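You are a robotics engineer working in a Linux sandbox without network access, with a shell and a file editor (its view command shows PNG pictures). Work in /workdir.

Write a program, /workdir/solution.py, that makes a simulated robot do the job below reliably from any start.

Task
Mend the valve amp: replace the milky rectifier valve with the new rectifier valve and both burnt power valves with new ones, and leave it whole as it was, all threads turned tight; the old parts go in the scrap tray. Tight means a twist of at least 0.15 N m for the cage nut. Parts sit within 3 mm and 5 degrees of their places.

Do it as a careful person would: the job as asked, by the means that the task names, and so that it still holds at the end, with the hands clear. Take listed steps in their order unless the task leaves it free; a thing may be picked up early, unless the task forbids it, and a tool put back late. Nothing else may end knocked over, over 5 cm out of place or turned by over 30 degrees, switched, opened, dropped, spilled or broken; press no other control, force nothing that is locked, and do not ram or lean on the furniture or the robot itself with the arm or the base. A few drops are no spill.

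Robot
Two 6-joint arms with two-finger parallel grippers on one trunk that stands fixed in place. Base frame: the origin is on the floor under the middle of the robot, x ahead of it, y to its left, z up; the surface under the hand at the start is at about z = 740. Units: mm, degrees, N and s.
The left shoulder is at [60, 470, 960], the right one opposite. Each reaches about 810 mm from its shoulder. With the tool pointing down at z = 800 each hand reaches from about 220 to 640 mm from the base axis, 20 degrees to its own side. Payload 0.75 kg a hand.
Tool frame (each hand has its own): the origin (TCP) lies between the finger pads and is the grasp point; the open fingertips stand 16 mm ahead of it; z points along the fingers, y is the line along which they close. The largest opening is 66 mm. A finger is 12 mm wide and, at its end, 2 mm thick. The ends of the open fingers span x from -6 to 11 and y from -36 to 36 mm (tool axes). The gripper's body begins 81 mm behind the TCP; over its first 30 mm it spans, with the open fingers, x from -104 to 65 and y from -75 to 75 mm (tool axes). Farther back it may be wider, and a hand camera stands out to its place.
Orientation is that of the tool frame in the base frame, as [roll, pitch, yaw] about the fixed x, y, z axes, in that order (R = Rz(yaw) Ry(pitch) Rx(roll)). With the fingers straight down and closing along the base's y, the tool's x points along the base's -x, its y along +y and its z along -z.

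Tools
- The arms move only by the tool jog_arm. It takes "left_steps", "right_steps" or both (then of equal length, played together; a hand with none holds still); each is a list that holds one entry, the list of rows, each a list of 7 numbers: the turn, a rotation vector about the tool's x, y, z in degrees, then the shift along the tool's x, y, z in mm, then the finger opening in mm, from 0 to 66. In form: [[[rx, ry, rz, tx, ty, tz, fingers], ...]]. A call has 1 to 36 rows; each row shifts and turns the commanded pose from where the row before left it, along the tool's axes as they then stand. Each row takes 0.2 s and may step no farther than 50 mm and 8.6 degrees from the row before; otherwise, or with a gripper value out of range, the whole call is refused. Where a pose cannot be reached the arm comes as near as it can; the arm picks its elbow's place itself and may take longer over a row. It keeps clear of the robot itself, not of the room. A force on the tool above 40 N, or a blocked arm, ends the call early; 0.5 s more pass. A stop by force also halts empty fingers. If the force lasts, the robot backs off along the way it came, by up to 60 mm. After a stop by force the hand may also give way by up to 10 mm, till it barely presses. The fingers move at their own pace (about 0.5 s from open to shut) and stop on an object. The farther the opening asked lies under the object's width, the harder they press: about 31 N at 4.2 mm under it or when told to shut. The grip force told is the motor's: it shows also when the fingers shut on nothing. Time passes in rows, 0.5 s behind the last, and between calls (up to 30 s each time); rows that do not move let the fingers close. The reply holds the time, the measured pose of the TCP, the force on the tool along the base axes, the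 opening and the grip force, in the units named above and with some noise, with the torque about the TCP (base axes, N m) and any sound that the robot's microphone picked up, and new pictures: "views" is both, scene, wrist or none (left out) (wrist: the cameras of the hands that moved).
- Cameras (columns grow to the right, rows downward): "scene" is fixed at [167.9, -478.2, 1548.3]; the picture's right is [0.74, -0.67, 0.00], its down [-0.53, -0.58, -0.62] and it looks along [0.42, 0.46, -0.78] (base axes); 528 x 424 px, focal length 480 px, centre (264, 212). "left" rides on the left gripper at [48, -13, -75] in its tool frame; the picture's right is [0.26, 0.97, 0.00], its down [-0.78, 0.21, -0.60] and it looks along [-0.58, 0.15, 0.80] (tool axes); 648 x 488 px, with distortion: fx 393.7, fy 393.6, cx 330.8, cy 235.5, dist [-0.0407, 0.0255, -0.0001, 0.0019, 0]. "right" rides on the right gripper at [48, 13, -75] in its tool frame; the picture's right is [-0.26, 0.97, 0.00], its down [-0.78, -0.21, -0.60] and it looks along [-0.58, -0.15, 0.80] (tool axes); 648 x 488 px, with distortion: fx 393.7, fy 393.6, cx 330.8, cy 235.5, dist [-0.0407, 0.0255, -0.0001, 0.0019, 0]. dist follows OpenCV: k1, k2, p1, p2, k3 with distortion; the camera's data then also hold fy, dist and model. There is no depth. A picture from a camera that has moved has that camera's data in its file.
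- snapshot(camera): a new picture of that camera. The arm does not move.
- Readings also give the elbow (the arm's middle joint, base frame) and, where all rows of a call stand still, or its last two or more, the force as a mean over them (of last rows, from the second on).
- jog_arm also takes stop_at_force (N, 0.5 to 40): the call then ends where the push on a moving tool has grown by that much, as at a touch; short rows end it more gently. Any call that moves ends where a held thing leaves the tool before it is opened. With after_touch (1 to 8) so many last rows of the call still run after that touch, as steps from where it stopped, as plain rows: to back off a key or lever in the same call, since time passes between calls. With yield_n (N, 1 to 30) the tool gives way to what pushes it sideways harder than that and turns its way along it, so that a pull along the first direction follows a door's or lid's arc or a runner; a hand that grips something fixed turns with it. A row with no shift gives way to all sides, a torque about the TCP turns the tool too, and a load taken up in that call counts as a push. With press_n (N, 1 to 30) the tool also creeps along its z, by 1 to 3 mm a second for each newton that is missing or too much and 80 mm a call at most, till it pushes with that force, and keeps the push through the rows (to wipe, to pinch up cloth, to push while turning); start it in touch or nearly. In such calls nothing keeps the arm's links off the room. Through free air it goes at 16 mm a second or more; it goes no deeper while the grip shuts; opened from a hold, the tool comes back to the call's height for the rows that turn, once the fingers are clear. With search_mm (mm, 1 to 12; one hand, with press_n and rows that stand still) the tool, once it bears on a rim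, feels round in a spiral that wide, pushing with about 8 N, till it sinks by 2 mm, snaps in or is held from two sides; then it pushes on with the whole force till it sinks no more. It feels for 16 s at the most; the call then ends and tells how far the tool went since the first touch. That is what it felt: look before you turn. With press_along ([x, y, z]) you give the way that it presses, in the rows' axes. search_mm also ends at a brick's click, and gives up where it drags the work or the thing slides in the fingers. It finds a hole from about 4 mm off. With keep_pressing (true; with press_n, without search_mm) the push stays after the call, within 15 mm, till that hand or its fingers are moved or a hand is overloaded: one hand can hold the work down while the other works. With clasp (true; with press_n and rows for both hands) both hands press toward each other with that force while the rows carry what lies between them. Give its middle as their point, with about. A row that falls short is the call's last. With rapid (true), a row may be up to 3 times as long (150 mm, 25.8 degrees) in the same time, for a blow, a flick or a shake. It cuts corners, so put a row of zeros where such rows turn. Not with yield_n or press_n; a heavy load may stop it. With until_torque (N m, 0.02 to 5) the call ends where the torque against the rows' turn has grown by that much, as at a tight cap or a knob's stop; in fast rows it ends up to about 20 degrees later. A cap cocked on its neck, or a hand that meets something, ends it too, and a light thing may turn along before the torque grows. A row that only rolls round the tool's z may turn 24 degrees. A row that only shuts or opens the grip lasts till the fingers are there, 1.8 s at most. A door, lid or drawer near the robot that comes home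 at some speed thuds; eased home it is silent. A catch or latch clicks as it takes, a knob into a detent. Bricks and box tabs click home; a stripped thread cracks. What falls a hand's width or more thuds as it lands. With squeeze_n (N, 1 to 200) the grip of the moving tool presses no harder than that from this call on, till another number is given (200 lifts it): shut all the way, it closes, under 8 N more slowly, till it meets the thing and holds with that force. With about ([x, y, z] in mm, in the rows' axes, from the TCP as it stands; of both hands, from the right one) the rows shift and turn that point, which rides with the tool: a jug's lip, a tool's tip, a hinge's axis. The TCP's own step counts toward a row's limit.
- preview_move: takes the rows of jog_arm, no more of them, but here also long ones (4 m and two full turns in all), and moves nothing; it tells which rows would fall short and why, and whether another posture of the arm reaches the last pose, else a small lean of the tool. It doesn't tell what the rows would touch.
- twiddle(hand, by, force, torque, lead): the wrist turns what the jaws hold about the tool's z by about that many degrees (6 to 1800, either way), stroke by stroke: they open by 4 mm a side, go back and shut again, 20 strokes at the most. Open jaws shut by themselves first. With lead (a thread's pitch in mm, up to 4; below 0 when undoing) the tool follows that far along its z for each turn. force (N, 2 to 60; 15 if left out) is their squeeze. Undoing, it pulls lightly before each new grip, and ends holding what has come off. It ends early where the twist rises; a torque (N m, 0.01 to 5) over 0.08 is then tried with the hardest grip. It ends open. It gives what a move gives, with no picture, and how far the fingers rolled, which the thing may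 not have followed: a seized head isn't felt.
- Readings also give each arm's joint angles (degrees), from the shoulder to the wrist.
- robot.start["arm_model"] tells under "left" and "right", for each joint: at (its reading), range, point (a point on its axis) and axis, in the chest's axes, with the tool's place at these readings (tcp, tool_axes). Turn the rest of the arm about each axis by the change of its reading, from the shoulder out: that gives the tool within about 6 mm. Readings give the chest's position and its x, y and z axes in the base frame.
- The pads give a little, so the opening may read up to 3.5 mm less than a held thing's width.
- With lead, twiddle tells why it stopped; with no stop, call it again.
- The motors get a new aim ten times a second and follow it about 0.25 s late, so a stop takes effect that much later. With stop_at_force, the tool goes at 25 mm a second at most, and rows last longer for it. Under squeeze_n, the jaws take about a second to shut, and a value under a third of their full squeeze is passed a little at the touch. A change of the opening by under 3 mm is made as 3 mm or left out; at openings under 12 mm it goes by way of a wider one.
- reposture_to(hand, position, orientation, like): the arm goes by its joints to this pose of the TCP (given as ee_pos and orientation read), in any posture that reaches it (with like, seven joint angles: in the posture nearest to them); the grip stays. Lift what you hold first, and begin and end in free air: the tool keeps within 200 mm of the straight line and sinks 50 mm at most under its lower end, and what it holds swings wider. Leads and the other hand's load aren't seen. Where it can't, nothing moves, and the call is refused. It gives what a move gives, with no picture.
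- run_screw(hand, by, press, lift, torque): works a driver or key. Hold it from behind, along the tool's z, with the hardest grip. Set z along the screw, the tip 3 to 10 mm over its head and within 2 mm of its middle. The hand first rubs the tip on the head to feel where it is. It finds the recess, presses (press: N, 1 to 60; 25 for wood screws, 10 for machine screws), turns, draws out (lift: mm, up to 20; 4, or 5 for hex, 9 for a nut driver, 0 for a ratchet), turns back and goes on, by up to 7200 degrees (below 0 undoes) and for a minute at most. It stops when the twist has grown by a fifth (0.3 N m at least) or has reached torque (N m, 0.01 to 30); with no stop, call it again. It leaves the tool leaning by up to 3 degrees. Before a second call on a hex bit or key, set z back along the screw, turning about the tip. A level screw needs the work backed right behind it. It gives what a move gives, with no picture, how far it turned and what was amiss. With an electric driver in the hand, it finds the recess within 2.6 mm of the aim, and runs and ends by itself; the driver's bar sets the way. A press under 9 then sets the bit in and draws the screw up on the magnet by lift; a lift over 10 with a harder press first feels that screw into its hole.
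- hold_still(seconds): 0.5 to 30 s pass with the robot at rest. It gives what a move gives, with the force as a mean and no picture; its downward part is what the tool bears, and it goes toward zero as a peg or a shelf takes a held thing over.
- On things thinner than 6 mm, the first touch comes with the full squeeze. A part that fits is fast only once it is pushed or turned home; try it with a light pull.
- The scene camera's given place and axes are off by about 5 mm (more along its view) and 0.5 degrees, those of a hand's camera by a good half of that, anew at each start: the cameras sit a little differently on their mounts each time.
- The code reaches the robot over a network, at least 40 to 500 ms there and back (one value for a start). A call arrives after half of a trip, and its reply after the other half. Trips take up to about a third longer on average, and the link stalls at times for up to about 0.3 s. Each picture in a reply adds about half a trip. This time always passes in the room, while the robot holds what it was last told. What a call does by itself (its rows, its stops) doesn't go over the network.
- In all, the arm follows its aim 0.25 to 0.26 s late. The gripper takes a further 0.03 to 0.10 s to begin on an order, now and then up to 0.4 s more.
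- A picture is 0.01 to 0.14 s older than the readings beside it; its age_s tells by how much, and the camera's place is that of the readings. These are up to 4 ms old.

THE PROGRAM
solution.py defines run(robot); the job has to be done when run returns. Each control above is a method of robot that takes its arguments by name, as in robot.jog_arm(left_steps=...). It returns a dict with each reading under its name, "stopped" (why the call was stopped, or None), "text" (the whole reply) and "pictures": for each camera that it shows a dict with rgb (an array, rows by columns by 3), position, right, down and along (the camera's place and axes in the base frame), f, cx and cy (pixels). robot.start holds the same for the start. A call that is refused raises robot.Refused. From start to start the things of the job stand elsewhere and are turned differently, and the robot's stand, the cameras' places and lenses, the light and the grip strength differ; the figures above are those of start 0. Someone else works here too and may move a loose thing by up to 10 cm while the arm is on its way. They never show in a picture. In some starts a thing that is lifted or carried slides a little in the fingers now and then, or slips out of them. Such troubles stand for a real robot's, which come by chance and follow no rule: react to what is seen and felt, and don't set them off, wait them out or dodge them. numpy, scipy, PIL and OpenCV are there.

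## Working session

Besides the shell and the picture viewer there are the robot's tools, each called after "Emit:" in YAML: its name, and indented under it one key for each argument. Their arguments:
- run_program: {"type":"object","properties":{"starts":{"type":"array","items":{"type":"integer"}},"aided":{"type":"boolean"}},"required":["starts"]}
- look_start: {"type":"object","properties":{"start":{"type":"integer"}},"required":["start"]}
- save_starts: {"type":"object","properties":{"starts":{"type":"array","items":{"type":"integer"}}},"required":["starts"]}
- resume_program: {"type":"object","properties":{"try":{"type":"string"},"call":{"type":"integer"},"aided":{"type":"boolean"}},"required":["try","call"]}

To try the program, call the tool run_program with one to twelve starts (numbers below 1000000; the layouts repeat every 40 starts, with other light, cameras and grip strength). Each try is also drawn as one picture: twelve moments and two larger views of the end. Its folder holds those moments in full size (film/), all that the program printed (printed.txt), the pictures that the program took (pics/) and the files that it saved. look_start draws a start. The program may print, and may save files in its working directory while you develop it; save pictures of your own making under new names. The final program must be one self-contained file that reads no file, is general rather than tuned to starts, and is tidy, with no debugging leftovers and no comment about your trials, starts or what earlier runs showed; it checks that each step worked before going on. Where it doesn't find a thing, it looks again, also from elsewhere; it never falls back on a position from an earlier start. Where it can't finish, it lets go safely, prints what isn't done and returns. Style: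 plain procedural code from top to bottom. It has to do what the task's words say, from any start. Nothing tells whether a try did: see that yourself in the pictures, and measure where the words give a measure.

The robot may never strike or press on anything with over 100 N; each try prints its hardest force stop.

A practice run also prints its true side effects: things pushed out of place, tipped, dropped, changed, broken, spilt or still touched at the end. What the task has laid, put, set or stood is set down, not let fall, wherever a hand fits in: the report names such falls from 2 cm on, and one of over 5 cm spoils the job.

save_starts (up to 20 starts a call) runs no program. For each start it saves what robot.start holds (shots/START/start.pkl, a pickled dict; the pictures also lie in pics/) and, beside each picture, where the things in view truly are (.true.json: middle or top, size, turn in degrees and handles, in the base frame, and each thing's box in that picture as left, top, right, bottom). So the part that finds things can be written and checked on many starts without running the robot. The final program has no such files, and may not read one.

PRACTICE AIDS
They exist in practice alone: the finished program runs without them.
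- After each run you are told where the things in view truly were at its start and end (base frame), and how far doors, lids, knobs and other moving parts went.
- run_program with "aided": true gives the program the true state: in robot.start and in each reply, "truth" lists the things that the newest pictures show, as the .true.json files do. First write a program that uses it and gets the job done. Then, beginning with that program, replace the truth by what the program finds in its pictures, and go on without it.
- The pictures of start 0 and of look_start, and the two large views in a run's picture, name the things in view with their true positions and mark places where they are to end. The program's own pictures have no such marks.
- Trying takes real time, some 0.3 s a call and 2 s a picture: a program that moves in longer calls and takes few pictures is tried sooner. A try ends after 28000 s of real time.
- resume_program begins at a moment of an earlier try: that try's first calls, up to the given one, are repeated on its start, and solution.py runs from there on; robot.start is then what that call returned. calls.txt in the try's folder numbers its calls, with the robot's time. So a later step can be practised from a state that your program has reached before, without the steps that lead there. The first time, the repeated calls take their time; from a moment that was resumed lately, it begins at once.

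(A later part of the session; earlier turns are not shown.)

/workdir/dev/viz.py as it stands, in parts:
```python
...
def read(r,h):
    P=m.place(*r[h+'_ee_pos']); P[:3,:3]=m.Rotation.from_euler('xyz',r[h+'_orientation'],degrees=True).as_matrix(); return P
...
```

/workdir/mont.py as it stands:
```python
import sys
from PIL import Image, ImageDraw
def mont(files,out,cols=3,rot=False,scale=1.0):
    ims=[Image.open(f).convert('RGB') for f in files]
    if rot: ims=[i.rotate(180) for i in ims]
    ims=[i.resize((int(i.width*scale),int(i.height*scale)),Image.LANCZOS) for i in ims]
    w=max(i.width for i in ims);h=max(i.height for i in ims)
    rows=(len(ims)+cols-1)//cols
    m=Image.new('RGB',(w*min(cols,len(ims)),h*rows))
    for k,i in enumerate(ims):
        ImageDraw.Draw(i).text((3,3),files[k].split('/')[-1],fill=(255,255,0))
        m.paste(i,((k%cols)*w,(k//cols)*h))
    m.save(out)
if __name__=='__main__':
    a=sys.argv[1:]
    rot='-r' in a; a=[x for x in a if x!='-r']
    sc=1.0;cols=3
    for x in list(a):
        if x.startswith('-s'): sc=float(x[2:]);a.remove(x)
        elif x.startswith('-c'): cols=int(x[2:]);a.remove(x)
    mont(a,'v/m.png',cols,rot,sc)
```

Emit:
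run_program:
  starts: [180,181,182,183,184,185,186,187,188,189]

```text
start 180: the program ran to its end; ended at 1130 s after 474 calls; force stops 0; side effects: none; picture: runs/073_start180/film.png
truly, at the start (base frame, mm): valve cage middle [501.0, -50.0, 854.0], turned -90.0 degrees; new rectifier valve middle [519.0, -280.0, 789.0], turned -95.0 degrees; new power valve middle [455.0, -275.0, 785.0], turned -95.0 degrees; new power valve middle [391.0, -269.0, 785.0], turned -95.0 degrees; cage nut middle [501.0, -174.0, 806.0], turned -90.0 degrees; milky rectifier valve middle [501.0, 7.0, 841.0], turned -90.0 degrees; burnt power valve middle [501.0, -50.0, 837.0], turned -90.0 degrees; burnt power valve middle [501.0, -107.0, 837.0], turned -90.0 degrees; scrap tray top [537.0, 230.0, 744.0], turned -90.0 degrees; valve holder middle [455.0, -275.0, 748.0], turned -95.0 degrees; tailpiece spacer middle [472.0, -385.0, 746.0], turned -90.0 degrees; valve amplifier middle [540.0, -50.0, 800.0], turned -90.0 degrees; thumb nut middle [527.0, -385.0, 748.0], turned -90.0 degrees; tone knob middle [582.0, -385.0, 750.0], turned -90.0 degrees; thumb nut middle [527.0, -440.0, 748.0], turned -90.0 degrees; thumbwheel middle [472.0, -495.0, 746.0], turned -90.0 degrees
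truly, at the end (base frame, mm): valve cage middle [501.0, -49.0, 854.0], turned -90.0 degrees; new rectifier valve middle [501.0, 8.0, 841.0], turned -91.0 degrees; new power valve middle [500.0, -49.0, 837.0], turned -91.0 degrees; new power valve middle [500.0, -106.0, 837.0], turned -90.0 degrees; cage nut middle [499.0, -173.0, 806.0], turned 76.0 degrees; milky rectifier valve middle [543.0, 270.0, 761.0], turned 81.0 degrees; burnt power valve middle [544.0, 233.0, 759.0], turned 70.0 degrees; burnt power valve middle [543.0, 191.0, 759.0], turned 87.0 degrees; scrap tray top [536.0, 228.0, 744.0], turned -89.0 degrees; valve holder middle [466.0, -273.0, 748.0], turned -94.0 degrees; tailpiece spacer middle [472.0, -385.0, 746.0], turned -90.0 degrees; thumbwheel middle [472.0, -440.0, 746.0], turned -90.0 degrees; scrap tray middle [536.0, 228.0, 755.0], turned -89.0 degrees; power plug middle [310.0, 515.0, 746.0], turned 80.0 degrees; thumb nut middle [527.0, -385.0, 748.0], turned -90.0 degrees; thumbwheel middle [472.0, -495.0, 746.0], turned -90.0 degrees
The amp is mended.

start 181: the program ran to its end; ended at 1181 s after 448 calls; force stops 0; side effects: none; picture: runs/073_start181/film.png
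truly, at the start (base frame, mm): valve cage middle [501.0, -50.0, 854.0], turned -90.0 degrees; new rectifier valve middle [609.0, -313.0, 789.0], turned -96.0 degrees; new power valve middle [545.0, -307.0, 785.0], turned -96.0 degrees; new power valve middle [481.0, -301.0, 785.0], turned -96.0 degrees; cage nut middle [501.0, -174.0, 806.0], turned -90.0 degrees; milky rectifier valve middle [501.0, 7.0, 841.0], turned -90.0 degrees; burnt power valve middle [501.0, -50.0, 837.0], turned -90.0 degrees; burnt power valve middle [501.0, -107.0, 837.0], turned -90.0 degrees; scrap tray top [537.0, 230.0, 744.0], turned -90.0 degrees; tailpiece spacer middle [472.0, -385.0, 746.0], turned -90.0 degrees; valve holder middle [545.0, -307.0, 748.0], turned -96.0 degrees; thumb nut middle [527.0, -385.0, 748.0], turned -90.0 degrees; valve amplifier middle [540.0, -50.0, 800.0], turned -90.0 degrees; thumbwheel middle [472.0, -440.0, 746.0], turned -90.0 degrees; tone knob middle [582.0, -385.0, 750.0], turned -90.0 degrees; thumbwheel middle [472.0, -495.0, 746.0], turned -90.0 degrees
truly, at the end (base frame, mm): valve cage middle [500.0, -49.0, 854.0], turned -91.0 degrees; new rectifier valve middle [501.0, 7.0, 841.0], turned -91.0 degrees; new power valve middle [500.0, -50.0, 837.0], turned -91.0 degrees; new power valve middle [500.0, -107.0, 837.0], turned -91.0 degrees; cage nut middle [499.0, -174.0, 806.0], turned 167.0 degrees; milky rectifier valve middle [543.0, 272.0, 761.0], turned 80.0 degrees; burnt power valve middle [542.0, 233.0, 759.0], turned 84.0 degrees; burnt power valve middle [545.0, 192.0, 759.0], turned 87.0 degrees; scrap tray top [537.0, 229.0, 744.0], turned -90.0 degrees; tailpiece spacer middle [472.0, -385.0, 746.0], turned -90.0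 degrees; thumbwheel middle [472.0, -440.0, 746.0], turned -90.0 degrees; thumb nut middle [527.0, -385.0, 748.0], turned -90.0 degrees; scrap tray middle [537.0, 229.0, 755.0], turned -90.0 degrees; valve holder middle [555.0, -304.0, 748.0], turned -95.0 degrees; thumbwheel middle [472.0, -495.0, 746.0], turned -90.0 degrees; thumb nut middle [527.0, -440.0, 748.0], turned -90.0 degrees
The amp is mended.

start 182: the program ran to its end; ended at 1142 s after 452 calls; force stops 0; side effects: none; picture: runs/073_start182/film.png
truly, at the start (base frame, mm): valve cage middle [501.0, -50.0, 854.0], turned -90.0 degrees; new rectifier valve middle [563.0, -319.0, 789.0], turned -93.0 degrees; new power valve middle [499.0, -316.0, 785.0], turned -93.0 degrees; new power valve middle [436.0, -313.0, 785.0], turned -93.0 degrees; cage nut middle [501.0, -174.0, 806.0], turned -90.0 degrees; milky rectifier valve middle [501.0, 7.0, 841.0], turned -90.0 degrees; burnt power valve middle [501.0, -50.0, 837.0], turned -90.0 degrees; burnt power valve middle [501.0, -107.0, 837.0], turned -90.0 degrees; scrap tray top [537.0, 230.0, 744.0], turned -90.0 degrees; valve holder middle [499.0, -316.0, 748.0], turned -93.0 degrees; tailpiece spacer middle [472.0, -385.0, 746.0], turned -90.0 degrees; thumb nut middle [527.0, -385.0, 748.0], turned -90.0 degrees; thumbwheel middle [472.0, -440.0, 746.0], turned -90.0 degrees; thumb nut middle [527.0, -440.0, 748.0], turned -90.0 degrees; tone knob middle [582.0, -385.0, 750.0], turned -90.0 degrees; thumbwheel middle [472.0, -495.0, 746.0], turned -90.0 degrees
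truly, at the end (base frame, mm): valve cage middle [501.0, -49.0, 854.0], turned -90.0 degrees; new rectifier valve middle [501.0, 7.0, 841.0], turned -91.0 degrees; new power valve middle [500.0, -50.0, 837.0], turned -91.0 degrees; new power valve middle [500.0, -107.0, 837.0], turned -91.0 degrees; cage nut middle [500.0, -174.0, 806.0], turned 169.0 degrees; milky rectifier valve middle [543.0, 271.0, 761.0], turned 77.0 degrees; burnt power valve middle [543.0, 232.0, 759.0], turned 81.0 degrees; burnt power valve middle [544.0, 192.0, 759.0], turned 88.0 degrees; scrap tray top [537.0, 229.0, 744.0], turned -90.0 degrees; tailpiece spacer middle [472.0, -385.0, 746.0], turned -90.0 degrees; valve holder middle [510.0, -313.0, 748.0], turned -91.0 degrees; thumbwheel middle [472.0, -440.0, 746.0], turned -90.0 degrees; scrap tray middle [537.0, 229.0, 755.0], turned -90.0 degrees; thumb nut middle [527.0, -385.0, 748.0], turned -90.0 degrees; thumbwheel middle [472.0, -495.0, 746.0], turned -90.0 degrees; thumb nut middle [527.0, -440.0, 748.0], turned -90.0 degrees
The amp is mended.

start 183: the program ran to its end; ended at 1108 s after 429 calls; force stops 0; side effects: none; picture: runs/073_start183/film.png
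truly, at the start (base frame, mm): valve cage middle [501.0, -50.0, 854.0], turned -90.0 degrees; new rectifier valve middle [524.0, -316.0, 789.0], turned -88.0 degrees; new power valve middle [460.0, -318.0, 785.0], turned -88.0 degrees; new power valve middle [396.0, -320.0, 785.0], turned -88.0 degrees; cage nut middle [501.0, -174.0, 806.0], turned -90.0 degrees; milky rectifier valve middle [501.0, 7.0, 841.0], turned -90.0 degrees; burnt power valve middle [501.0, -50.0, 837.0], turned -90.0 degrees; burnt power valve middle [501.0, -107.0, 837.0], turned -90.0 degrees; scrap tray top [537.0, 230.0, 744.0], turned -90.0 degrees; valve holder middle [460.0, -318.0, 748.0], turned -88.0 degrees; valve amplifier middle [540.0, -50.0, 800.0], turned -90.0 degrees; tailpiece spacer middle [472.0, -385.0, 746.0], turned -90.0 degrees; thumb nut middle [527.0, -385.0, 748.0], turned -90.0 degrees
truly, at the end (base frame, mm): valve cage middle [501.0, -50.0, 854.0], turned -90.0 degrees; new rectifier valve middle [501.0, 7.0, 841.0], turned -90.0 degrees; new power valve middle [502.0, -50.0, 837.0], turned -90.0 degrees; new power valve middle [502.0, -107.0, 837.0], turned -90.0 degrees; cage nut middle [502.0, -174.0, 806.0], turned 169.0 degrees; milky rectifier valve middle [539.0, 268.0, 761.0], turned 88.0 degrees; burnt power valve middle [539.0, 229.0, 759.0], turned 79.0 degrees; burnt power valve middle [542.0, 189.0, 759.0], turned 87.0 degrees; scrap tray top [537.0, 228.0, 744.0], turned -89.0 degrees; valve holder middle [471.0, -317.0, 748.0], turned -88.0 degrees; tailpiece spacer middle [472.0, -385.0, 746.0], turned -90.0 degrees; thumbwheel middle [472.0, -440.0, 746.0], turned -90.0 degrees; thumb nut middle [527.0, -385.0, 748.0], turned -90.0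 degrees; power plug middle [310.0, 515.0, 746.0], turned 80.0 degrees; scrap tray middle [537.0, 228.0, 755.0], turned -89.0 degrees; thumbwheel middle [472.0, -495.0, 746.0], turned -90.0 degrees
The amp is mended.

start 184: the program ran to its end; ended at 1173 s after 444 calls; force stops 0; side effects: none; picture: runs/073_start184/film.png
truly, at the start (base frame, mm): valve cage middle [501.0, -50.0, 854.0], turned -90.0 degrees; new rectifier valve middle [609.0, -257.0, 789.0], turned -75.0 degrees; new power valve middle [547.0, -274.0, 785.0], turned -75.0 degrees; new power valve middle [485.0, -290.0, 785.0], turned -75.0 degrees; cage nut middle [501.0, -174.0, 806.0], turned -90.0 degrees; milky rectifier valve middle [501.0, 7.0, 841.0], turned -90.0 degrees; burnt power valve middle [501.0, -50.0, 837.0], turned -90.0 degrees; burnt power valve middle [501.0, -107.0, 837.0], turned -90.0 degrees; scrap tray top [537.0, 230.0, 744.0], turned -90.0 degrees; valve amplifier middle [540.0, -50.0, 800.0], turned -90.0 degrees; valve holder middle [547.0, -274.0, 748.0], turned -75.0 degrees; tailpiece spacer middle [472.0, -385.0, 746.0], turned -90.0 degrees; thumb nut middle [527.0, -385.0, 748.0], turned -90.0 degrees; scrap tray middle [537.0, 230.0, 755.0], turned -90.0 degrees
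truly, at the end (base frame, mm): valve cage middle [501.0, -49.0, 854.0], turned -90.0 degrees; new rectifier valve middle [501.0, 7.0, 841.0], turned -91.0 degrees; new power valve middle [501.0, -50.0, 837.0], turned -90.0 degrees; new power valve middle [501.0, -107.0, 837.0], turned -90.0 degrees; cage nut middle [500.0, -174.0, 806.0], turned 108.0 degrees; milky rectifier valve middle [543.0, 266.0, 761.0], turned 81.0 degrees; burnt power valve middle [546.0, 228.0, 759.0], turned 76.0 degrees; burnt power valve middle [543.0, 184.0, 759.0], turned 85.0 degrees; scrap tray top [536.0, 225.0, 744.0], turned -89.0 degrees; tailpiece spacer middle [472.0, -385.0, 746.0], turned -90.0 degrees; thumbwheel middle [472.0, -440.0, 746.0], turned -90.0 degrees; scrap tray middle [536.0, 225.0, 755.0], turned -89.0 degrees; thumb nut middle [527.0, -385.0, 748.0], turned -90.0 degrees; valve holder middle [556.0, -269.0, 748.0], turned -74.0 degrees; thumbwheel middle [472.0, -495.0, 746.0], turned -90.0 degrees; thumb nut middle [527.0, -440.0, 748.0], turned -90.0 degrees
The amp is mended.

start 185: the program ran to its end; ended at 1145 s after 451 calls; force stops 0; side effects: none; picture: runs/073_start185/film.png
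truly, at the start (base frame, mm): valve cage middle [501.0, -50.0, 854.0], turned -90.0 degrees; new rectifier valve middle [543.0, -284.0, 789.0], turned -76.0 degrees; new power valve middle [481.0, -299.0, 785.0], turned -76.0 degrees; new power valve middle [419.0, -314.0, 785.0], turned -76.0 degrees; cage nut middle [501.0, -174.0, 806.0], turned -90.0 degrees; milky rectifier valve middle [501.0, 7.0, 841.0], turned -90.0 degrees; burnt power valve middle [501.0, -50.0, 837.0], turned -90.0 degrees; burnt power valve middle [501.0, -107.0, 837.0], turned -90.0 degrees; scrap tray top [537.0, 230.0, 744.0], turned -90.0 degrees; valve holder middle [481.0, -299.0, 748.0], turned -76.0 degrees; tailpiece spacer middle [472.0, -385.0, 746.0], turned -90.0 degrees; thumb nut middle [527.0, -385.0, 748.0], turned -90.0 degrees; thumbwheel middle [472.0, -440.0, 746.0], turned -90.0 degrees; tone knob middle [582.0, -385.0, 750.0], turned -90.0 degrees; valve amplifier middle [540.0, -50.0, 800.0], turned -90.0 degrees; thumbwheel middle [472.0, -495.0, 746.0], turned -90.0 degrees
truly, at the end (base frame, mm): valve cage middle [501.0, -49.0, 854.0], turned -90.0 degrees; new rectifier valve middle [501.0, 8.0, 841.0], turned -92.0 degrees; new power valve middle [501.0, -49.0, 837.0], turned -91.0 degrees; new power valve middle [501.0, -106.0, 837.0], turned -91.0 degrees; cage nut middle [500.0, -173.0, 806.0], turned 169.0 degrees; milky rectifier valve middle [544.0, 270.0, 761.0], turned 74.0 degrees; burnt power valve middle [546.0, 232.0, 759.0], turned 71.0 degrees; burnt power valve middle [544.0, 190.0, 759.0], turned 87.0 degrees; scrap tray top [536.0, 228.0, 744.0], turned -89.0 degrees; valve holder middle [491.0, -294.0, 748.0], turned -76.0 degrees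; tailpiece spacer middle [472.0, -385.0, 746.0], turned -90.0 degrees; thumbwheel middle [472.0, -440.0, 746.0], turned -90.0 degrees; power plug middle [310.0, 515.0, 746.0], turned 80.0 degrees; thumb nut middle [527.0, -385.0, 748.0], turned -90.0 degrees; scrap tray middle [536.0, 228.0, 755.0], turned -89.0 degrees; thumbwheel middle [472.0, -495.0, 746.0], turned -90.0 degrees
The amp is mended.

start 186: the program ran to its end; ended at 1170 s after 447 calls; force stops 0; side effects: none; picture: runs/073_start186/film.png
truly, at the start (base frame, mm): valve cage middle [501.0, -50.0, 854.0], turned -90.0 degrees; new rectifier valve middle [481.0, -298.0, 789.0], turned -92.0 degrees; new power valve middle [417.0, -295.0, 785.0], turned -92.0 degrees; new power valve middle [353.0, -292.0, 785.0], turned -92.0 degrees; cage nut middle [501.0, -174.0, 806.0], turned -90.0 degrees; milky rectifier valve middle [501.0, 7.0, 841.0], turned -90.0 degrees; burnt power valve middle [501.0, -50.0, 837.0], turned -90.0 degrees; burnt power valve middle [501.0, -107.0, 837.0], turned -90.0 degrees; scrap tray top [537.0, 230.0, 744.0], turned -90.0 degrees; valve holder middle [417.0, -295.0, 748.0], turned -92.0 degrees; tailpiece spacer middle [472.0, -385.0, 746.0], turned -90.0 degrees; valve amplifier middle [540.0, -50.0, 800.0], turned -90.0 degrees; thumb nut middle [527.0, -385.0, 748.0], turned -90.0 degrees; thumbwheel middle [472.0, -440.0, 746.0], turned -90.0 degrees; tone knob middle [582.0, -385.0, 750.0], turned -90.0 degrees; thumb nut middle [527.0, -440.0, 748.0], turned -90.0 degrees
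truly, at the end (base frame, mm): valve cage middle [500.0, -49.0, 854.0], turned -90.0 degrees; new rectifier valve middle [501.0, 8.0, 841.0], turned -91.0 degrees; new power valve middle [500.0, -49.0, 837.0], turned -91.0 degrees; new power valve middle [500.0, -106.0, 837.0], turned -91.0 degrees; cage nut middle [499.0, -173.0, 806.0], turned 19.0 degrees; milky rectifier valve middle [543.0, 272.0, 761.0], turned 85.0 degrees; burnt power valve middle [543.0, 235.0, 759.0], turned 74.0 degrees; burnt power valve middle [544.0, 192.0, 759.0], turned 87.0 degrees; scrap tray top [537.0, 229.0, 744.0], turned -90.0 degrees; valve holder middle [433.0, -290.0, 748.0], turned -92.0 degrees; tailpiece spacer middle [472.0, -385.0, 746.0], turned -90.0 degrees; scrap tray middle [537.0, 229.0, 755.0], turned -90.0 degrees; thumbwheel middle [472.0, -440.0, 746.0], turned -90.0 degrees; power plug middle [310.0, 515.0, 746.0], turned 80.0 degrees; thumb nut middle [527.0, -385.0, 748.0], turned -90.0 degrees; thumbwheel middle [472.0, -495.0, 746.0], turned -90.0 degrees
The amp is mended.

start 187: the program ran to its end; ended at 1208 s after 452 calls; force stops 0; side effects: none; picture: runs/073_start187/film.png
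truly, at the start (base frame, mm): valve cage middle [501.0, -50.0, 854.0], turned -90.0 degrees; new rectifier valve middle [494.0, -262.0, 789.0], turned -71.0 degrees; new power valve middle [434.0, -283.0, 785.0], turned -71.0 degrees; new power valve middle [373.0, -304.0, 785.0], turned -71.0 degrees; cage nut middle [501.0, -174.0, 806.0], turned -90.0 degrees; milky rectifier valve middle [501.0, 7.0, 841.0], turned -90.0 degrees; burnt power valve middle [501.0, -50.0, 837.0], turned -90.0 degrees; burnt power valve middle [501.0, -107.0, 837.0], turned -90.0 degrees; scrap tray top [537.0, 230.0, 744.0], turned -90.0 degrees; valve holder middle [434.0, -283.0, 748.0], turned -71.0 degrees; valve amplifier middle [540.0, -50.0, 800.0], turned -90.0 degrees; tailpiece spacer middle [472.0, -385.0, 746.0], turned -90.0 degrees; thumb nut middle [527.0, -385.0, 748.0], turned -90.0 degrees
truly, at the end (base frame, mm): valve cage middle [501.0, -50.0, 854.0], turned -90.0 degrees; new rectifier valve middle [501.0, 7.0, 841.0], turned -91.0 degrees; new power valve middle [501.0, -50.0, 837.0], turned -90.0 degrees; new power valve middle [501.0, -107.0, 837.0], turned -91.0 degrees; cage nut middle [502.0, -174.0, 806.0], turned 167.0 degrees; milky rectifier valve middle [541.0, 266.0, 761.0], turned 80.0 degrees; burnt power valve middle [541.0, 228.0, 759.0], turned 78.0 degrees; burnt power valve middle [542.0, 187.0, 759.0], turned 88.0 degrees; scrap tray top [536.0, 226.0, 744.0], turned -89.0 degrees; valve holder middle [444.0, -278.0, 748.0], turned -71.0 degrees; tailpiece spacer middle [472.0, -385.0, 746.0], turned -90.0 degrees; scrap tray middle [536.0, 226.0, 755.0], turned -89.0 degrees; thumbwheel middle [472.0, -440.0, 746.0], turned -90.0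 degrees; thumb nut middle [527.0, -385.0, 748.0], turned -90.0 degrees; thumbwheel middle [472.0, -495.0, 746.0], turned -90.0 degrees; thumb nut middle [527.0, -440.0, 748.0], turned -90.0 degrees
The amp is mended.

start 188: the program ran to its end; ended at 1149 s after 444 calls; force stops 0; side effects: none; picture: runs/073_start188/film.png
truly, at the start (base frame, mm): valve cage middle [501.0, -50.0, 854.0], turned -90.0 degrees; new rectifier valve middle [598.0, -309.0, 789.0], turned -112.0 degrees; new power valve middle [538.0, -285.0, 785.0], turned -112.0 degrees; new power valve middle [479.0, -261.0, 785.0], turned -112.0 degrees; cage nut middle [501.0, -174.0, 806.0], turned -90.0 degrees; milky rectifier valve middle [501.0, 7.0, 841.0], turned -90.0 degrees; burnt power valve middle [501.0, -50.0, 837.0], turned -90.0 degrees; burnt power valve middle [501.0, -107.0, 837.0], turned -90.0 degrees; scrap tray top [537.0, 230.0, 744.0], turned -90.0 degrees; valve amplifier middle [540.0, -50.0, 800.0], turned -90.0 degrees; valve holder middle [538.0, -285.0, 748.0], turned -112.0 degrees; tailpiece spacer middle [472.0, -385.0, 746.0], turned -90.0 degrees; scrap tray middle [537.0, 230.0, 755.0], turned -90.0 degrees
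truly, at the end (base frame, mm): valve cage middle [502.0, -51.0, 854.0], turned -90.0 degrees; new rectifier valve middle [501.0, 7.0, 841.0], turned -91.0 degrees; new power valve middle [501.0, -50.0, 837.0], turned -90.0 degrees; new power valve middle [501.0, -107.0, 837.0], turned -90.0 degrees; cage nut middle [501.0, -174.0, 806.0], turned 36.0 degrees; milky rectifier valve middle [543.0, 270.0, 761.0], turned 83.0 degrees; burnt power valve middle [544.0, 233.0, 759.0], turned 77.0 degrees; burnt power valve middle [544.0, 189.0, 759.0], turned 88.0 degrees; scrap tray top [536.0, 227.0, 744.0], turned -89.0 degrees; tailpiece spacer middle [472.0, -385.0, 746.0], turned -90.0 degrees; thumbwheel middle [472.0, -440.0, 746.0], turned -90.0 degrees; thumb nut middle [527.0, -385.0, 748.0], turned -90.0 degrees; power plug middle [310.0, 515.0, 746.0], turned 80.0 degrees; valve holder middle [547.0, -284.0, 748.0], turned -112.0 degrees; scrap tray middle [536.0, 227.0, 755.0], turned -89.0 degrees; thumb nut middle [527.0, -440.0, 748.0], turned -90.0 degrees
The amp is mended.

start 189: the program ran to its end; ended at 1231 s after 533 calls; force stops 0; side effects: none; picture: runs/073_start189/film.png
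truly, at the start (base frame, mm): valve cage middle [501.0, -50.0, 854.0], turned -90.0 degrees; new rectifier valve middle [549.0, -258.0, 789.0], turned -75.0 degrees; new power valve middle [488.0, -275.0, 785.0], turned -75.0 degrees; new power valve middle [426.0, -293.0, 785.0], turned -75.0 degrees; cage nut middle [501.0, -174.0, 806.0], turned -90.0 degrees; milky rectifier valve middle [501.0, 7.0, 841.0], turned -90.0 degrees; burnt power valve middle [501.0, -50.0, 837.0], turned -90.0 degrees; burnt power valve middle [501.0, -107.0, 837.0], turned -90.0 degrees; scrap tray top [537.0, 230.0, 744.0], turned -90.0 degrees; valve holder middle [488.0, -275.0, 748.0], turned -75.0 degrees; tailpiece spacer middle [472.0, -385.0, 746.0], turned -90.0 degrees; valve amplifier middle [540.0, -50.0, 800.0], turned -90.0 degrees; thumb nut middle [527.0, -385.0, 748.0], turned -90.0 degrees; thumbwheel middle [472.0, -440.0, 746.0], turned -90.0 degrees; tone knob middle [582.0, -385.0, 750.0], turned -90.0 degrees; thumbwheel middle [472.0, -495.0, 746.0], turned -90.0 degrees
truly, at the end (base frame, mm): valve cage middle [501.0, -50.0, 854.0], turned -90.0 degrees; new rectifier valve middle [501.0, 8.0, 841.0], turned -91.0 degrees; new power valve middle [501.0, -49.0, 837.0], turned -91.0 degrees; new power valve middle [500.0, -106.0, 837.0], turned -91.0 degrees; cage nut middle [500.0, -173.0, 806.0], turned 171.0 degrees; milky rectifier valve middle [542.0, 268.0, 761.0], turned 79.0 degrees; burnt power valve middle [545.0, 229.0, 759.0], turned 78.0 degrees; burnt power valve middle [544.0, 188.0, 759.0], turned 87.0 degrees; scrap tray top [536.0, 227.0, 744.0], turned -89.0 degrees; tailpiece spacer middle [472.0, -385.0, 746.0], turned -90.0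 degrees; valve holder middle [502.0, -271.0, 748.0], turned -74.0 degrees; power plug middle [310.0, 515.0, 746.0], turned 80.0 degrees; thumbwheel middle [472.0, -440.0, 746.0], turned -90.0 degrees; scrap tray middle [536.0, 227.0, 755.0], turned -89.0 degrees; thumb nut middle [527.0, -385.0, 748.0], turned -90.0 degrees; power lead middle [409.0, 535.0, 743.0]
Trouble: the cage didn't go on.
The amp is mended.
```

```bash
cd /workdir; cmp solution.py bak/solution_072.py && echo "solution.py is the tried file"; cmp solution.py runs/073_start189/solution.py && echo "same as in run 073"; for s in 180 181 182 183 184 185 186 187 188 189; do echo "$s: $(tr '\n' ' ' < runs/073_start$s/printed.txt)"; done; python3 mont.py -c5 $(for s in 180 181 182 183 184 185 186 187 188 189; do ls runs/073_start$s/film/* | tail -1; done); cat dev/sol_twist.py; grep -n "#" solution.py | cut -c1-150
```

```text
solution.py is the tried file
same as in run 073
180: The amp is mended. 
181: The amp is mended. 
182: The amp is mended. 
183: The amp is mended. 
184: The amp is mended. 
185: The amp is mended. 
186: The amp is mended. 
187: The amp is mended. 
188: The amp is mended. 
189: Trouble: the cage didn't go on. The amp is mended. 
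import sys; sys.path.insert(0,'/workdir/dev')
import hook, numpy as np
from hook import say,S
import main as m
def run(robot):
    robot=hook.Robot(robot)
    keep={}
    attempt=m.attempt
    def remember(robot,cell,*a):
        keep['cell']=cell; return attempt(robot,cell,*a)
    m.attempt=remember
    m.run(robot)
    cell=keep['cell']; R=cell['right']; nut=cell['nut']
    def yaw():
        r=robot.snapshot(camera='right'); x=[x for x in r['truth'] if 'cage nut' in x['name']][0]
        return x.get('yaw')
    m.approach(cell,R,nut,m.NUT_GRIP)
    pose=m.world_pose(nut)@m.NUT_GRIP
    out=[f'yaw {yaw()}']
    for way,T in [(1,.15),(-1,.15),(-1,.2),(-1,.25),(-1,.3)]:
        half=np.eye(6)[5]*26*way
        m.move(R,pose,within=1.2)
        aim=m.aim_for(R,m.joints_for(R,pose))
        m.play(R,[(aim,33),(aim-half,33),(aim-half,33),(aim-half,0)],rest=1)
        r0=R['joints'][5]
        hit=m.play(R,[(a,0) for a in np.linspace(aim-half,aim+half,36)[1:]],rest=0,until_torque=T)
        tag=f"{way*T:+.2f}:{'hit' if hit else 'NO'} roll {R['joints'][5]-r0:.0f}"
        m.set_grip(R,33); out.append(f'{tag} yaw {yaw()}')
    print(' | '.join(out))
    m.release(R)
6:# ---------------------------------------------------------------- poses (4 x 4, mm and degrees)
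66:# ---------------------------------------------------------------- shapes: things are sets of convex parts
106:# ---------------------------------------------------------------- the things of the job and the hands
109:STAND = (170.0, 835.0)            # the front and the top of what the arms stand on
110:DECK = 54.0                       # the amp's top, over the table
111:SOCKETS = (57.0, 0.0, -57.0)      # along the amp, from its middle; the first takes the rectifier
112:SEATED = 56.0                     # a valve's foot in its socket, over the table
113:STUD = -124.0                     # along the amp; the cage's other tab sits on a pin opposite
114:SLOTS = (64.0, 0.0, -64.0)        # along the holder; the first holds the rectifier
209:# ---------------------------------------------------------------- fitting shapes to pictures
211:ON_TABLE = (5, 5, 0, 0, 0, 3)                 # doubts about a pose, along and about its axes
588:# ---------------------------------------------------------------- the arms: geometry, true poses, moves
592:FRICTION = np.array([0.15, 1.1, 0.3, 0.05, 0.15, 0.1])       # degrees by which a joint trails its aim
593:STIFFNESS = np.array([2.75, 4.5, 6.3, 1.0, 2.6, 1.0])        # N m for each degree
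595:PADS = (3.5, 0, 8)                                           # the point of the tool at which things are gripped
887:# ---------------------------------------------------------------- looking: what is where, and where the hands truly are
1148:# ---------------------------------------------------------------- handling things
1150:SPOTS = [(x, y) for x in (-130, -180, -230) for y in range(-180, 181, 60)]        # on the table before the amp
1353:# ---------------------------------------------------------------- the steps of the job
1358:THREAD = 6.0                      # how high the nut rises on the stud before it comes free, at 1 mm a turn
1596:# ---------------------------------------------------------------- the job as a whole
```

View /workdir/runs/073_start189/film.png

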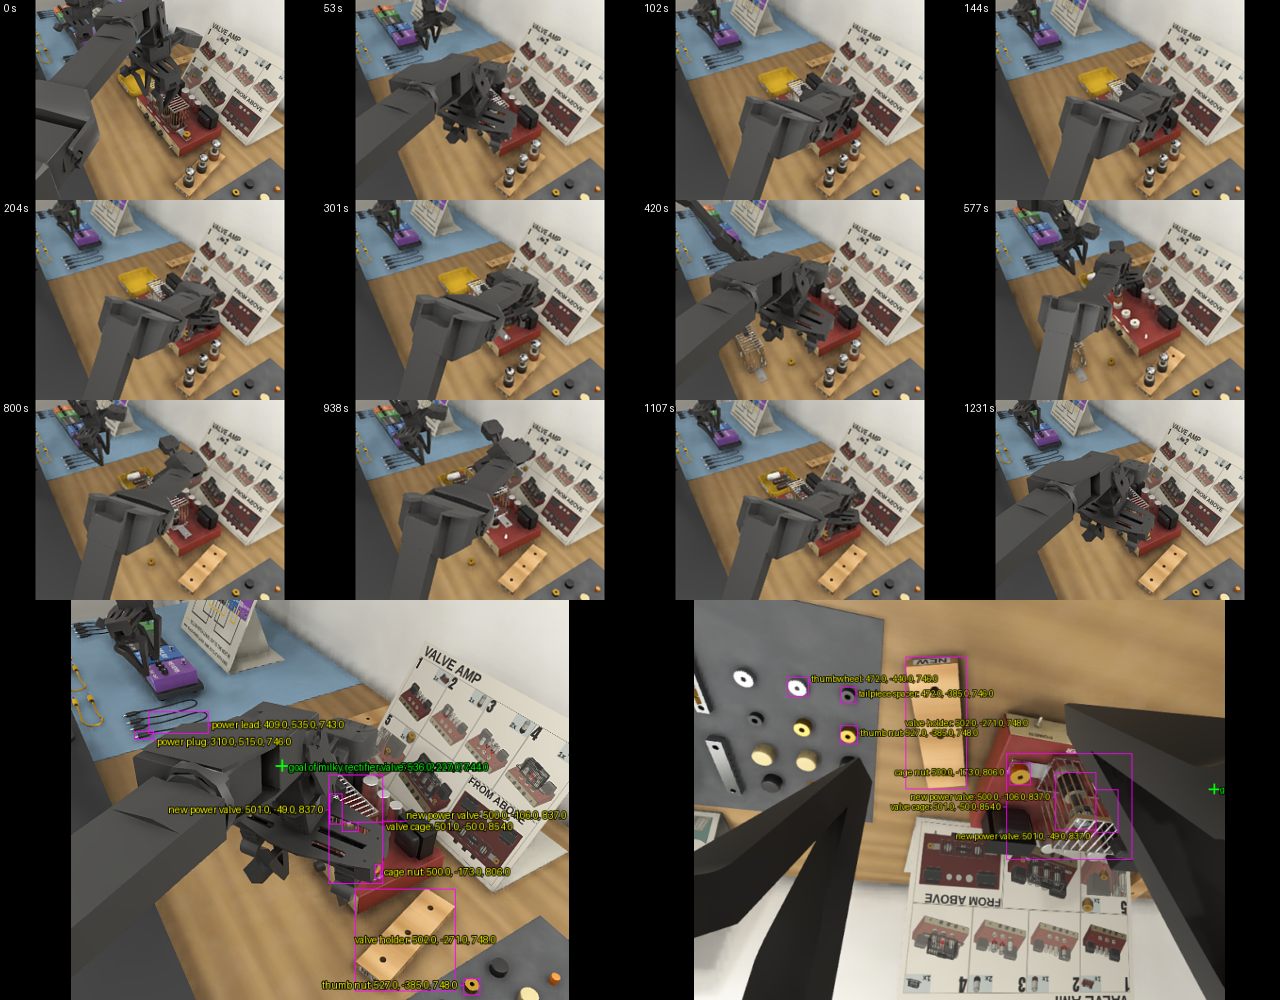

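View /workdir/v/m.png

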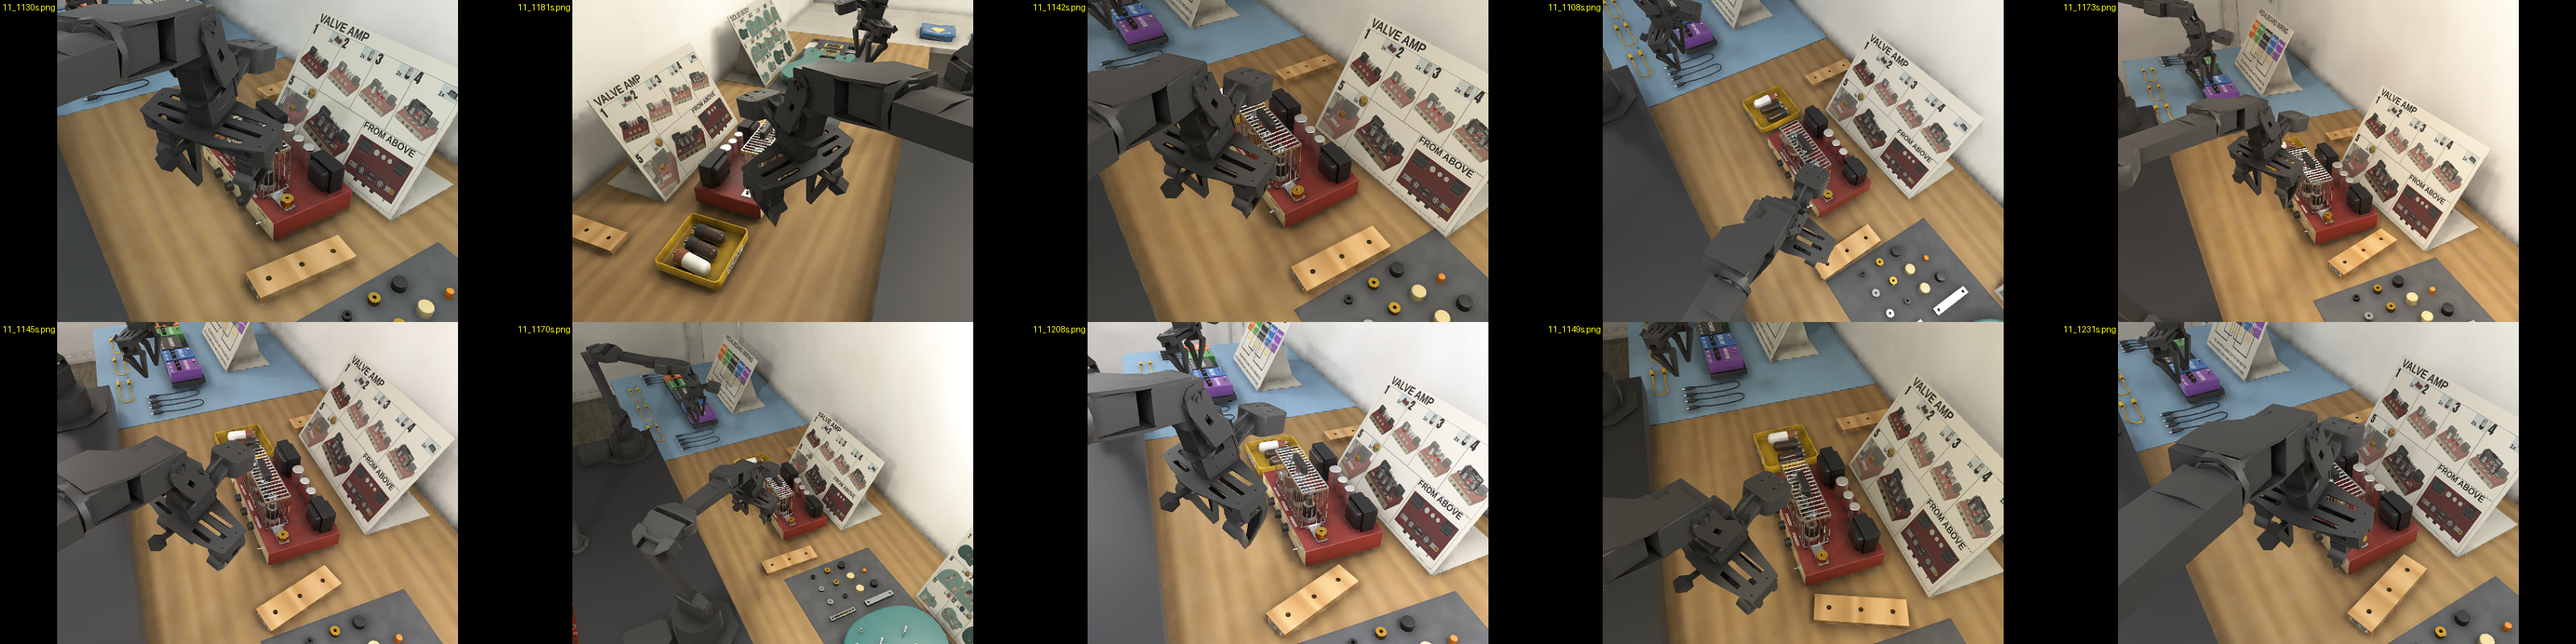

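```bash
cd /workdir; ls runs/072_start172/pics | grep right.png | sed 's/_right.png//' | tr '\n' ' '; echo; sed -n '116,130p;376,388p' runs/072_start172/calls.txt | tr '\n' ';'; echo; ls runs/072_start171/pics | grep right.png | sed 's/_right.png//' | tr '\n' ' '
```

```text
000 005 007 010 011 037 040 041 045 047 126 129 136 139 141 154 163 165 166 169 171 182 184 193 275 277 291 295 306 311 313 325 328 339 343 345 358 366 378 382 384 397 400 404 408 416 421 423 438 440 441 444 446 457 459 465 467 469 482 492 501 511 520 539 
116 373.5 s jog_arm;117 375.7 s jog_arm;118 378.1 s jog_arm;119 380.4 s jog_arm;120 383.6 s jog_arm;121 383.9 s snapshot;122 390.0 s jog_arm;123 391.3 s hold_still;124 392.5 s hold_still;125 394.4 s jog_arm;126 397.4 s jog_arm;127 399.3 s jog_arm;128 404.6 s jog_arm;129 404.9 s snapshot;130 414.6 s jog_arm;376 957.0 s jog_arm;377 959.2 s jog_arm;378 961.4 s jog_arm;379 963.6 s jog_arm;380 965.9 s jog_arm;381 966.5 s jog_arm;382 967.8 s hold_still;383 969.0 s hold_still;384 970.8 s jog_arm;385 973.8 s jog_arm;386 975.7 s jog_arm;387 979.7 s jog_arm;388 980.1 s snapshot;
000 006 008 010 011 038 041 042 046 048 125 128 135 138 140 153 155 164 250 252 264 273 284 288 291 302 311 315 327 332 334 345 349 359 363 365 376 380 384 390 393 402 405 414 418 422 426 437 441 450 455 457 464 466 467 469 471 484 487 489 493 499 501 503 516 526 535 546 556 573 
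```

```bash
cd /workdir; cmp dev/main.py bak/solution_072.py && echo "dev/main.py = final code"; cp dev/sol_twist.py solution.py
```

```text
dev/main.py = final code
```

Emit:
run_program:
  starts: [180,184,186,188]
  aided: true

```text
start 180: the program ran to its end; ended at 1220 s after 511 calls; force stops 0; side effects: none; picture: runs/074_start180/film.png
truly, at the start (base frame, mm): valve cage middle [501.0, -50.0, 854.0], turned -90.0 degrees; new rectifier valve middle [519.0, -280.0, 789.0], turned -95.0 degrees; new power valve middle [455.0, -275.0, 785.0], turned -95.0 degrees; new power valve middle [391.0, -269.0, 785.0], turned -95.0 degrees; cage nut middle [501.0, -174.0, 806.0], turned -90.0 degrees; milky rectifier valve middle [501.0, 7.0, 841.0], turned -90.0 degrees; burnt power valve middle [501.0, -50.0, 837.0], turned -90.0 degrees; burnt power valve middle [501.0, -107.0, 837.0], turned -90.0 degrees; scrap tray top [537.0, 230.0, 744.0], turned -90.0 degrees; valve holder middle [455.0, -275.0, 748.0], turned -95.0 degrees; tailpiece spacer middle [472.0, -385.0, 746.0], turned -90.0 degrees; valve amplifier middle [540.0, -50.0, 800.0], turned -90.0 degrees; thumb nut middle [527.0, -385.0, 748.0], turned -90.0 degrees; tone knob middle [582.0, -385.0, 750.0], turned -90.0 degrees; thumb nut middle [527.0, -440.0, 748.0], turned -90.0 degrees; thumbwheel middle [472.0, -495.0, 746.0], turned -90.0 degrees
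truly, at the end (base frame, mm): valve cage middle [501.0, -49.0, 854.0], turned -91.0 degrees; new rectifier valve middle [500.0, 8.0, 841.0], turned -90.0 degrees; new power valve middle [500.0, -49.0, 837.0], turned -91.0 degrees; new power valve middle [499.0, -106.0, 837.0], turned -90.0 degrees; cage nut middle [499.0, -173.0, 806.0], turned -88.0 degrees; milky rectifier valve middle [542.0, 270.0, 761.0], turned 86.0 degrees; burnt power valve middle [545.0, 229.0, 759.0], turned 81.0 degrees; burnt power valve middle [543.0, 190.0, 759.0], turned 87.0 degrees; scrap tray top [537.0, 229.0, 744.0], turned -90.0 degrees; valve holder middle [463.0, -271.0, 748.0], turned -96.0 degrees; valve amplifier middle [539.0, -49.0, 800.0], turned -91.0 degrees; thumb nut middle [527.0, -385.0, 748.0], turned -90.0 degrees; tailpiece spacer middle [472.0, -385.0, 746.0], turned -90.0 degrees; tone knob middle [582.0, -385.0, 750.0], turned -90.0 degrees; thumb nut middle [527.0, -440.0, 748.0], turned -90.0 degrees; volume knob middle [582.0, -440.0, 750.0], turned -90.0 degrees
[469] The amp is mended.
yaw 172.0 | +0.15:hit roll 12 yaw 172.0 | -0.15:hit roll -1 yaw 172.0 | -0.20:hit roll -1 yaw 173.0 | -0.25:NO roll -51 yaw -133.0 | -0.30:NO roll -51 yaw -88.0

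start 184: the program ran to its end; ended at 1248 s after 477 calls; force stops 0; side effects: none; picture: runs/074_start184/film.png
truly, at the start (base frame, mm): valve cage middle [501.0, -50.0, 854.0], turned -90.0 degrees; new rectifier valve middle [609.0, -257.0, 789.0], turned -75.0 degrees; new power valve middle [547.0, -274.0, 785.0], turned -75.0 degrees; new power valve middle [485.0, -290.0, 785.0], turned -75.0 degrees; cage nut middle [501.0, -174.0, 806.0], turned -90.0 degrees; milky rectifier valve middle [501.0, 7.0, 841.0], turned -90.0 degrees; burnt power valve middle [501.0, -50.0, 837.0], turned -90.0 degrees; burnt power valve middle [501.0, -107.0, 837.0], turned -90.0 degrees; scrap tray top [537.0, 230.0, 744.0], turned -90.0 degrees; valve amplifier middle [540.0, -50.0, 800.0], turned -90.0 degrees; valve holder middle [547.0, -274.0, 748.0], turned -75.0 degrees; tailpiece spacer middle [472.0, -385.0, 746.0], turned -90.0 degrees; thumb nut middle [527.0, -385.0, 748.0], turned -90.0 degrees; scrap tray middle [537.0, 230.0, 755.0], turned -90.0 degrees
truly, at the end (base frame, mm): valve cage middle [500.0, -49.0, 854.0], turned -90.0 degrees; new rectifier valve middle [500.0, 8.0, 841.0], turned -91.0 degrees; new power valve middle [500.0, -49.0, 837.0], turned -91.0 degrees; new power valve middle [499.0, -106.0, 837.0], turned -91.0 degrees; cage nut middle [499.0, -173.0, 806.0], turned 170.0 degrees; milky rectifier valve middle [542.0, 267.0, 761.0], turned 82.0 degrees; burnt power valve middle [546.0, 228.0, 759.0], turned 78.0 degrees; burnt power valve middle [544.0, 187.0, 759.0], turned 87.0 degrees; scrap tray top [536.0, 226.0, 744.0], turned -89.0 degrees; valve holder middle [556.0, -270.0, 748.0],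 turned -75.0 degrees; valve amplifier middle [539.0, -50.0, 800.0], turned -91.0 degrees; thumb nut middle [527.0, -385.0, 748.0], turned -90.0 degrees; tailpiece spacer middle [472.0, -385.0, 746.0], turned -90.0 degrees; tone knob middle [582.0, -385.0, 750.0], turned -90.0 degrees; leaflet middle [777.0, -107.0, 873.0], turned -85.0 degrees; thumb nut middle [527.0, -440.0, 748.0], turned -90.0 degrees
[438] The amp is mended.
yaw 169.0 | +0.15:hit roll 14 yaw 169.0 | -0.15:hit roll -1 yaw 169.0 | -0.20:hit roll -1 yaw 169.0 | -0.25:hit roll -1 yaw 170.0 | -0.30:hit roll -1 yaw 170.0

start 186: the program ran to its end; ended at 1293 s after 493 calls; force stops 0; side effects: none; picture: runs/074_start186/film.png
truly, at the start (base frame, mm): valve cage middle [501.0, -50.0, 854.0], turned -90.0 degrees; new rectifier valve middle [481.0, -298.0, 789.0], turned -92.0 degrees; new power valve middle [417.0, -295.0, 785.0], turned -92.0 degrees; new power valve middle [353.0, -292.0, 785.0], turned -92.0 degrees; cage nut middle [501.0, -174.0, 806.0], turned -90.0 degrees; milky rectifier valve middle [501.0, 7.0, 841.0], turned -90.0 degrees; burnt power valve middle [501.0, -50.0, 837.0], turned -90.0 degrees; burnt power valve middle [501.0, -107.0, 837.0], turned -90.0 degrees; scrap tray top [537.0, 230.0, 744.0], turned -90.0 degrees; valve holder middle [417.0, -295.0, 748.0], turned -92.0 degrees; tailpiece spacer middle [472.0, -385.0, 746.0], turned -90.0 degrees; valve amplifier middle [540.0, -50.0, 800.0], turned -90.0 degrees; thumb nut middle [527.0, -385.0, 748.0], turned -90.0 degrees; thumbwheel middle [472.0, -440.0, 746.0], turned -90.0 degrees; tone knob middle [582.0, -385.0, 750.0], turned -90.0 degrees; thumb nut middle [527.0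, -440.0, 748.0], turned -90.0 degrees
truly, at the end (base frame, mm): valve cage middle [501.0, -49.0, 854.0], turned -90.0 degrees; new rectifier valve middle [500.0, 8.0, 841.0], turned -91.0 degrees; new power valve middle [500.0, -49.0, 837.0], turned -91.0 degrees; new power valve middle [499.0, -106.0, 837.0], turned -91.0 degrees; cage nut middle [499.0, -173.0, 806.0], turned -178.0 degrees; milky rectifier valve middle [543.0, 273.0, 761.0], turned 83.0 degrees; burnt power valve middle [541.0, 235.0, 759.0], turned 79.0 degrees; burnt power valve middle [542.0, 196.0, 759.0], turned 87.0 degrees; scrap tray top [537.0, 232.0, 744.0], turned -91.0 degrees; valve amplifier middle [539.0, -50.0, 800.0], turned -91.0 degrees; valve holder middle [429.0, -292.0, 748.0], turned -92.0 degrees; thumb nut middle [527.0, -385.0, 748.0], turned -90.0 degrees; tailpiece spacer middle [472.0, -385.0, 746.0], turned -90.0 degrees; tone knob middle [582.0, -385.0, 750.0], turned -90.0 degrees; thumb nut middle [527.0, -440.0, 748.0], turned -90.0 degrees; thumbwheel middle [472.0, -440.0, 746.0], turned -90.0 degrees
[447] The amp is mended.
yaw 95.0 | +0.15:hit roll 1 yaw 95.0 | -0.15:hit roll -10 yaw 95.0 | -0.20:hit roll -10 yaw 95.0 | -0.25:NO roll -51 yaw 136.0 | -0.30:NO roll -51 yaw -178.0

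start 188: the program ran to its end; ended at 1240 s after 479 calls; force stops 0; side effects: none; picture: runs/074_start188/film.png
truly, at the start (base frame, mm): valve cage middle [501.0, -50.0, 854.0], turned -90.0 degrees; new rectifier valve middle [598.0, -309.0, 789.0], turned -112.0 degrees; new power valve middle [538.0, -285.0, 785.0], turned -112.0 degrees; new power valve middle [479.0, -261.0, 785.0], turned -112.0 degrees; cage nut middle [501.0, -174.0, 806.0], turned -90.0 degrees; milky rectifier valve middle [501.0, 7.0, 841.0], turned -90.0 degrees; burnt power valve middle [501.0, -50.0, 837.0], turned -90.0 degrees; burnt power valve middle [501.0, -107.0, 837.0], turned -90.0 degrees; scrap tray top [537.0, 230.0, 744.0], turned -90.0 degrees; valve amplifier middle [540.0, -50.0, 800.0], turned -90.0 degrees; valve holder middle [538.0, -285.0, 748.0], turned -112.0 degrees; tailpiece spacer middle [472.0, -385.0, 746.0], turned -90.0 degrees; scrap tray middle [537.0, 230.0, 755.0], turned -90.0 degrees
truly, at the end (base frame, mm): valve cage middle [501.0, -50.0, 854.0], turned -90.0 degrees; new rectifier valve middle [501.0, 7.0, 841.0], turned -91.0 degrees; new power valve middle [501.0, -50.0, 837.0], turned -91.0 degrees; new power valve middle [500.0, -107.0, 837.0], turned -91.0 degrees; cage nut middle [500.0, -174.0, 806.0], turned 23.0 degrees; milky rectifier valve middle [542.0, 269.0, 761.0], turned 88.0 degrees; burnt power valve middle [542.0, 231.0, 759.0], turned 80.0 degrees; burnt power valve middle [543.0, 190.0, 759.0], turned 88.0 degrees; scrap tray top [536.0, 227.0, 744.0], turned -89.0 degrees; valve holder middle [546.0, -281.0, 748.0], turned -111.0 degrees; valve amplifier middle [540.0, -50.0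, 800.0], turned -90.0 degrees; leaflet middle [788.0, -87.0, 873.0], turned -89.0 degrees; power plug middle [310.0, 515.0, 746.0], turned 80.0 degrees; scrap tray middle [536.0, 227.0, 755.0], turned -89.0 degrees; power plug middle [310.0, 555.0, 746.0], turned -60.0 degrees; power lead middle [409.0, 535.0, 743.0]
[438] The amp is mended.
yaw 21.0 | +0.15:hit roll 3 yaw 21.0 | -0.15:hit roll -24 yaw 21.0 | -0.20:hit roll -25 yaw 22.0 | -0.25:hit roll -26 yaw 23.0 | -0.30:hit roll -28 yaw 23.0
```

```bash
cd /workdir; cp bak/solution_072.py solution.py; cmp solution.py runs/073_start180/solution.py && echo "solution.py restored to the tried file"; python3 -c "import ast;ast.parse(open('solution.py').read())"; grep -n -E "^import|^from|open\(|truth" solution.py
```

```text
solution.py restored to the tried file
1:import cv2
2:import numpy as np
3:from scipy.spatial import ConvexHull
4:from scipy.spatial.transform import Rotation
```

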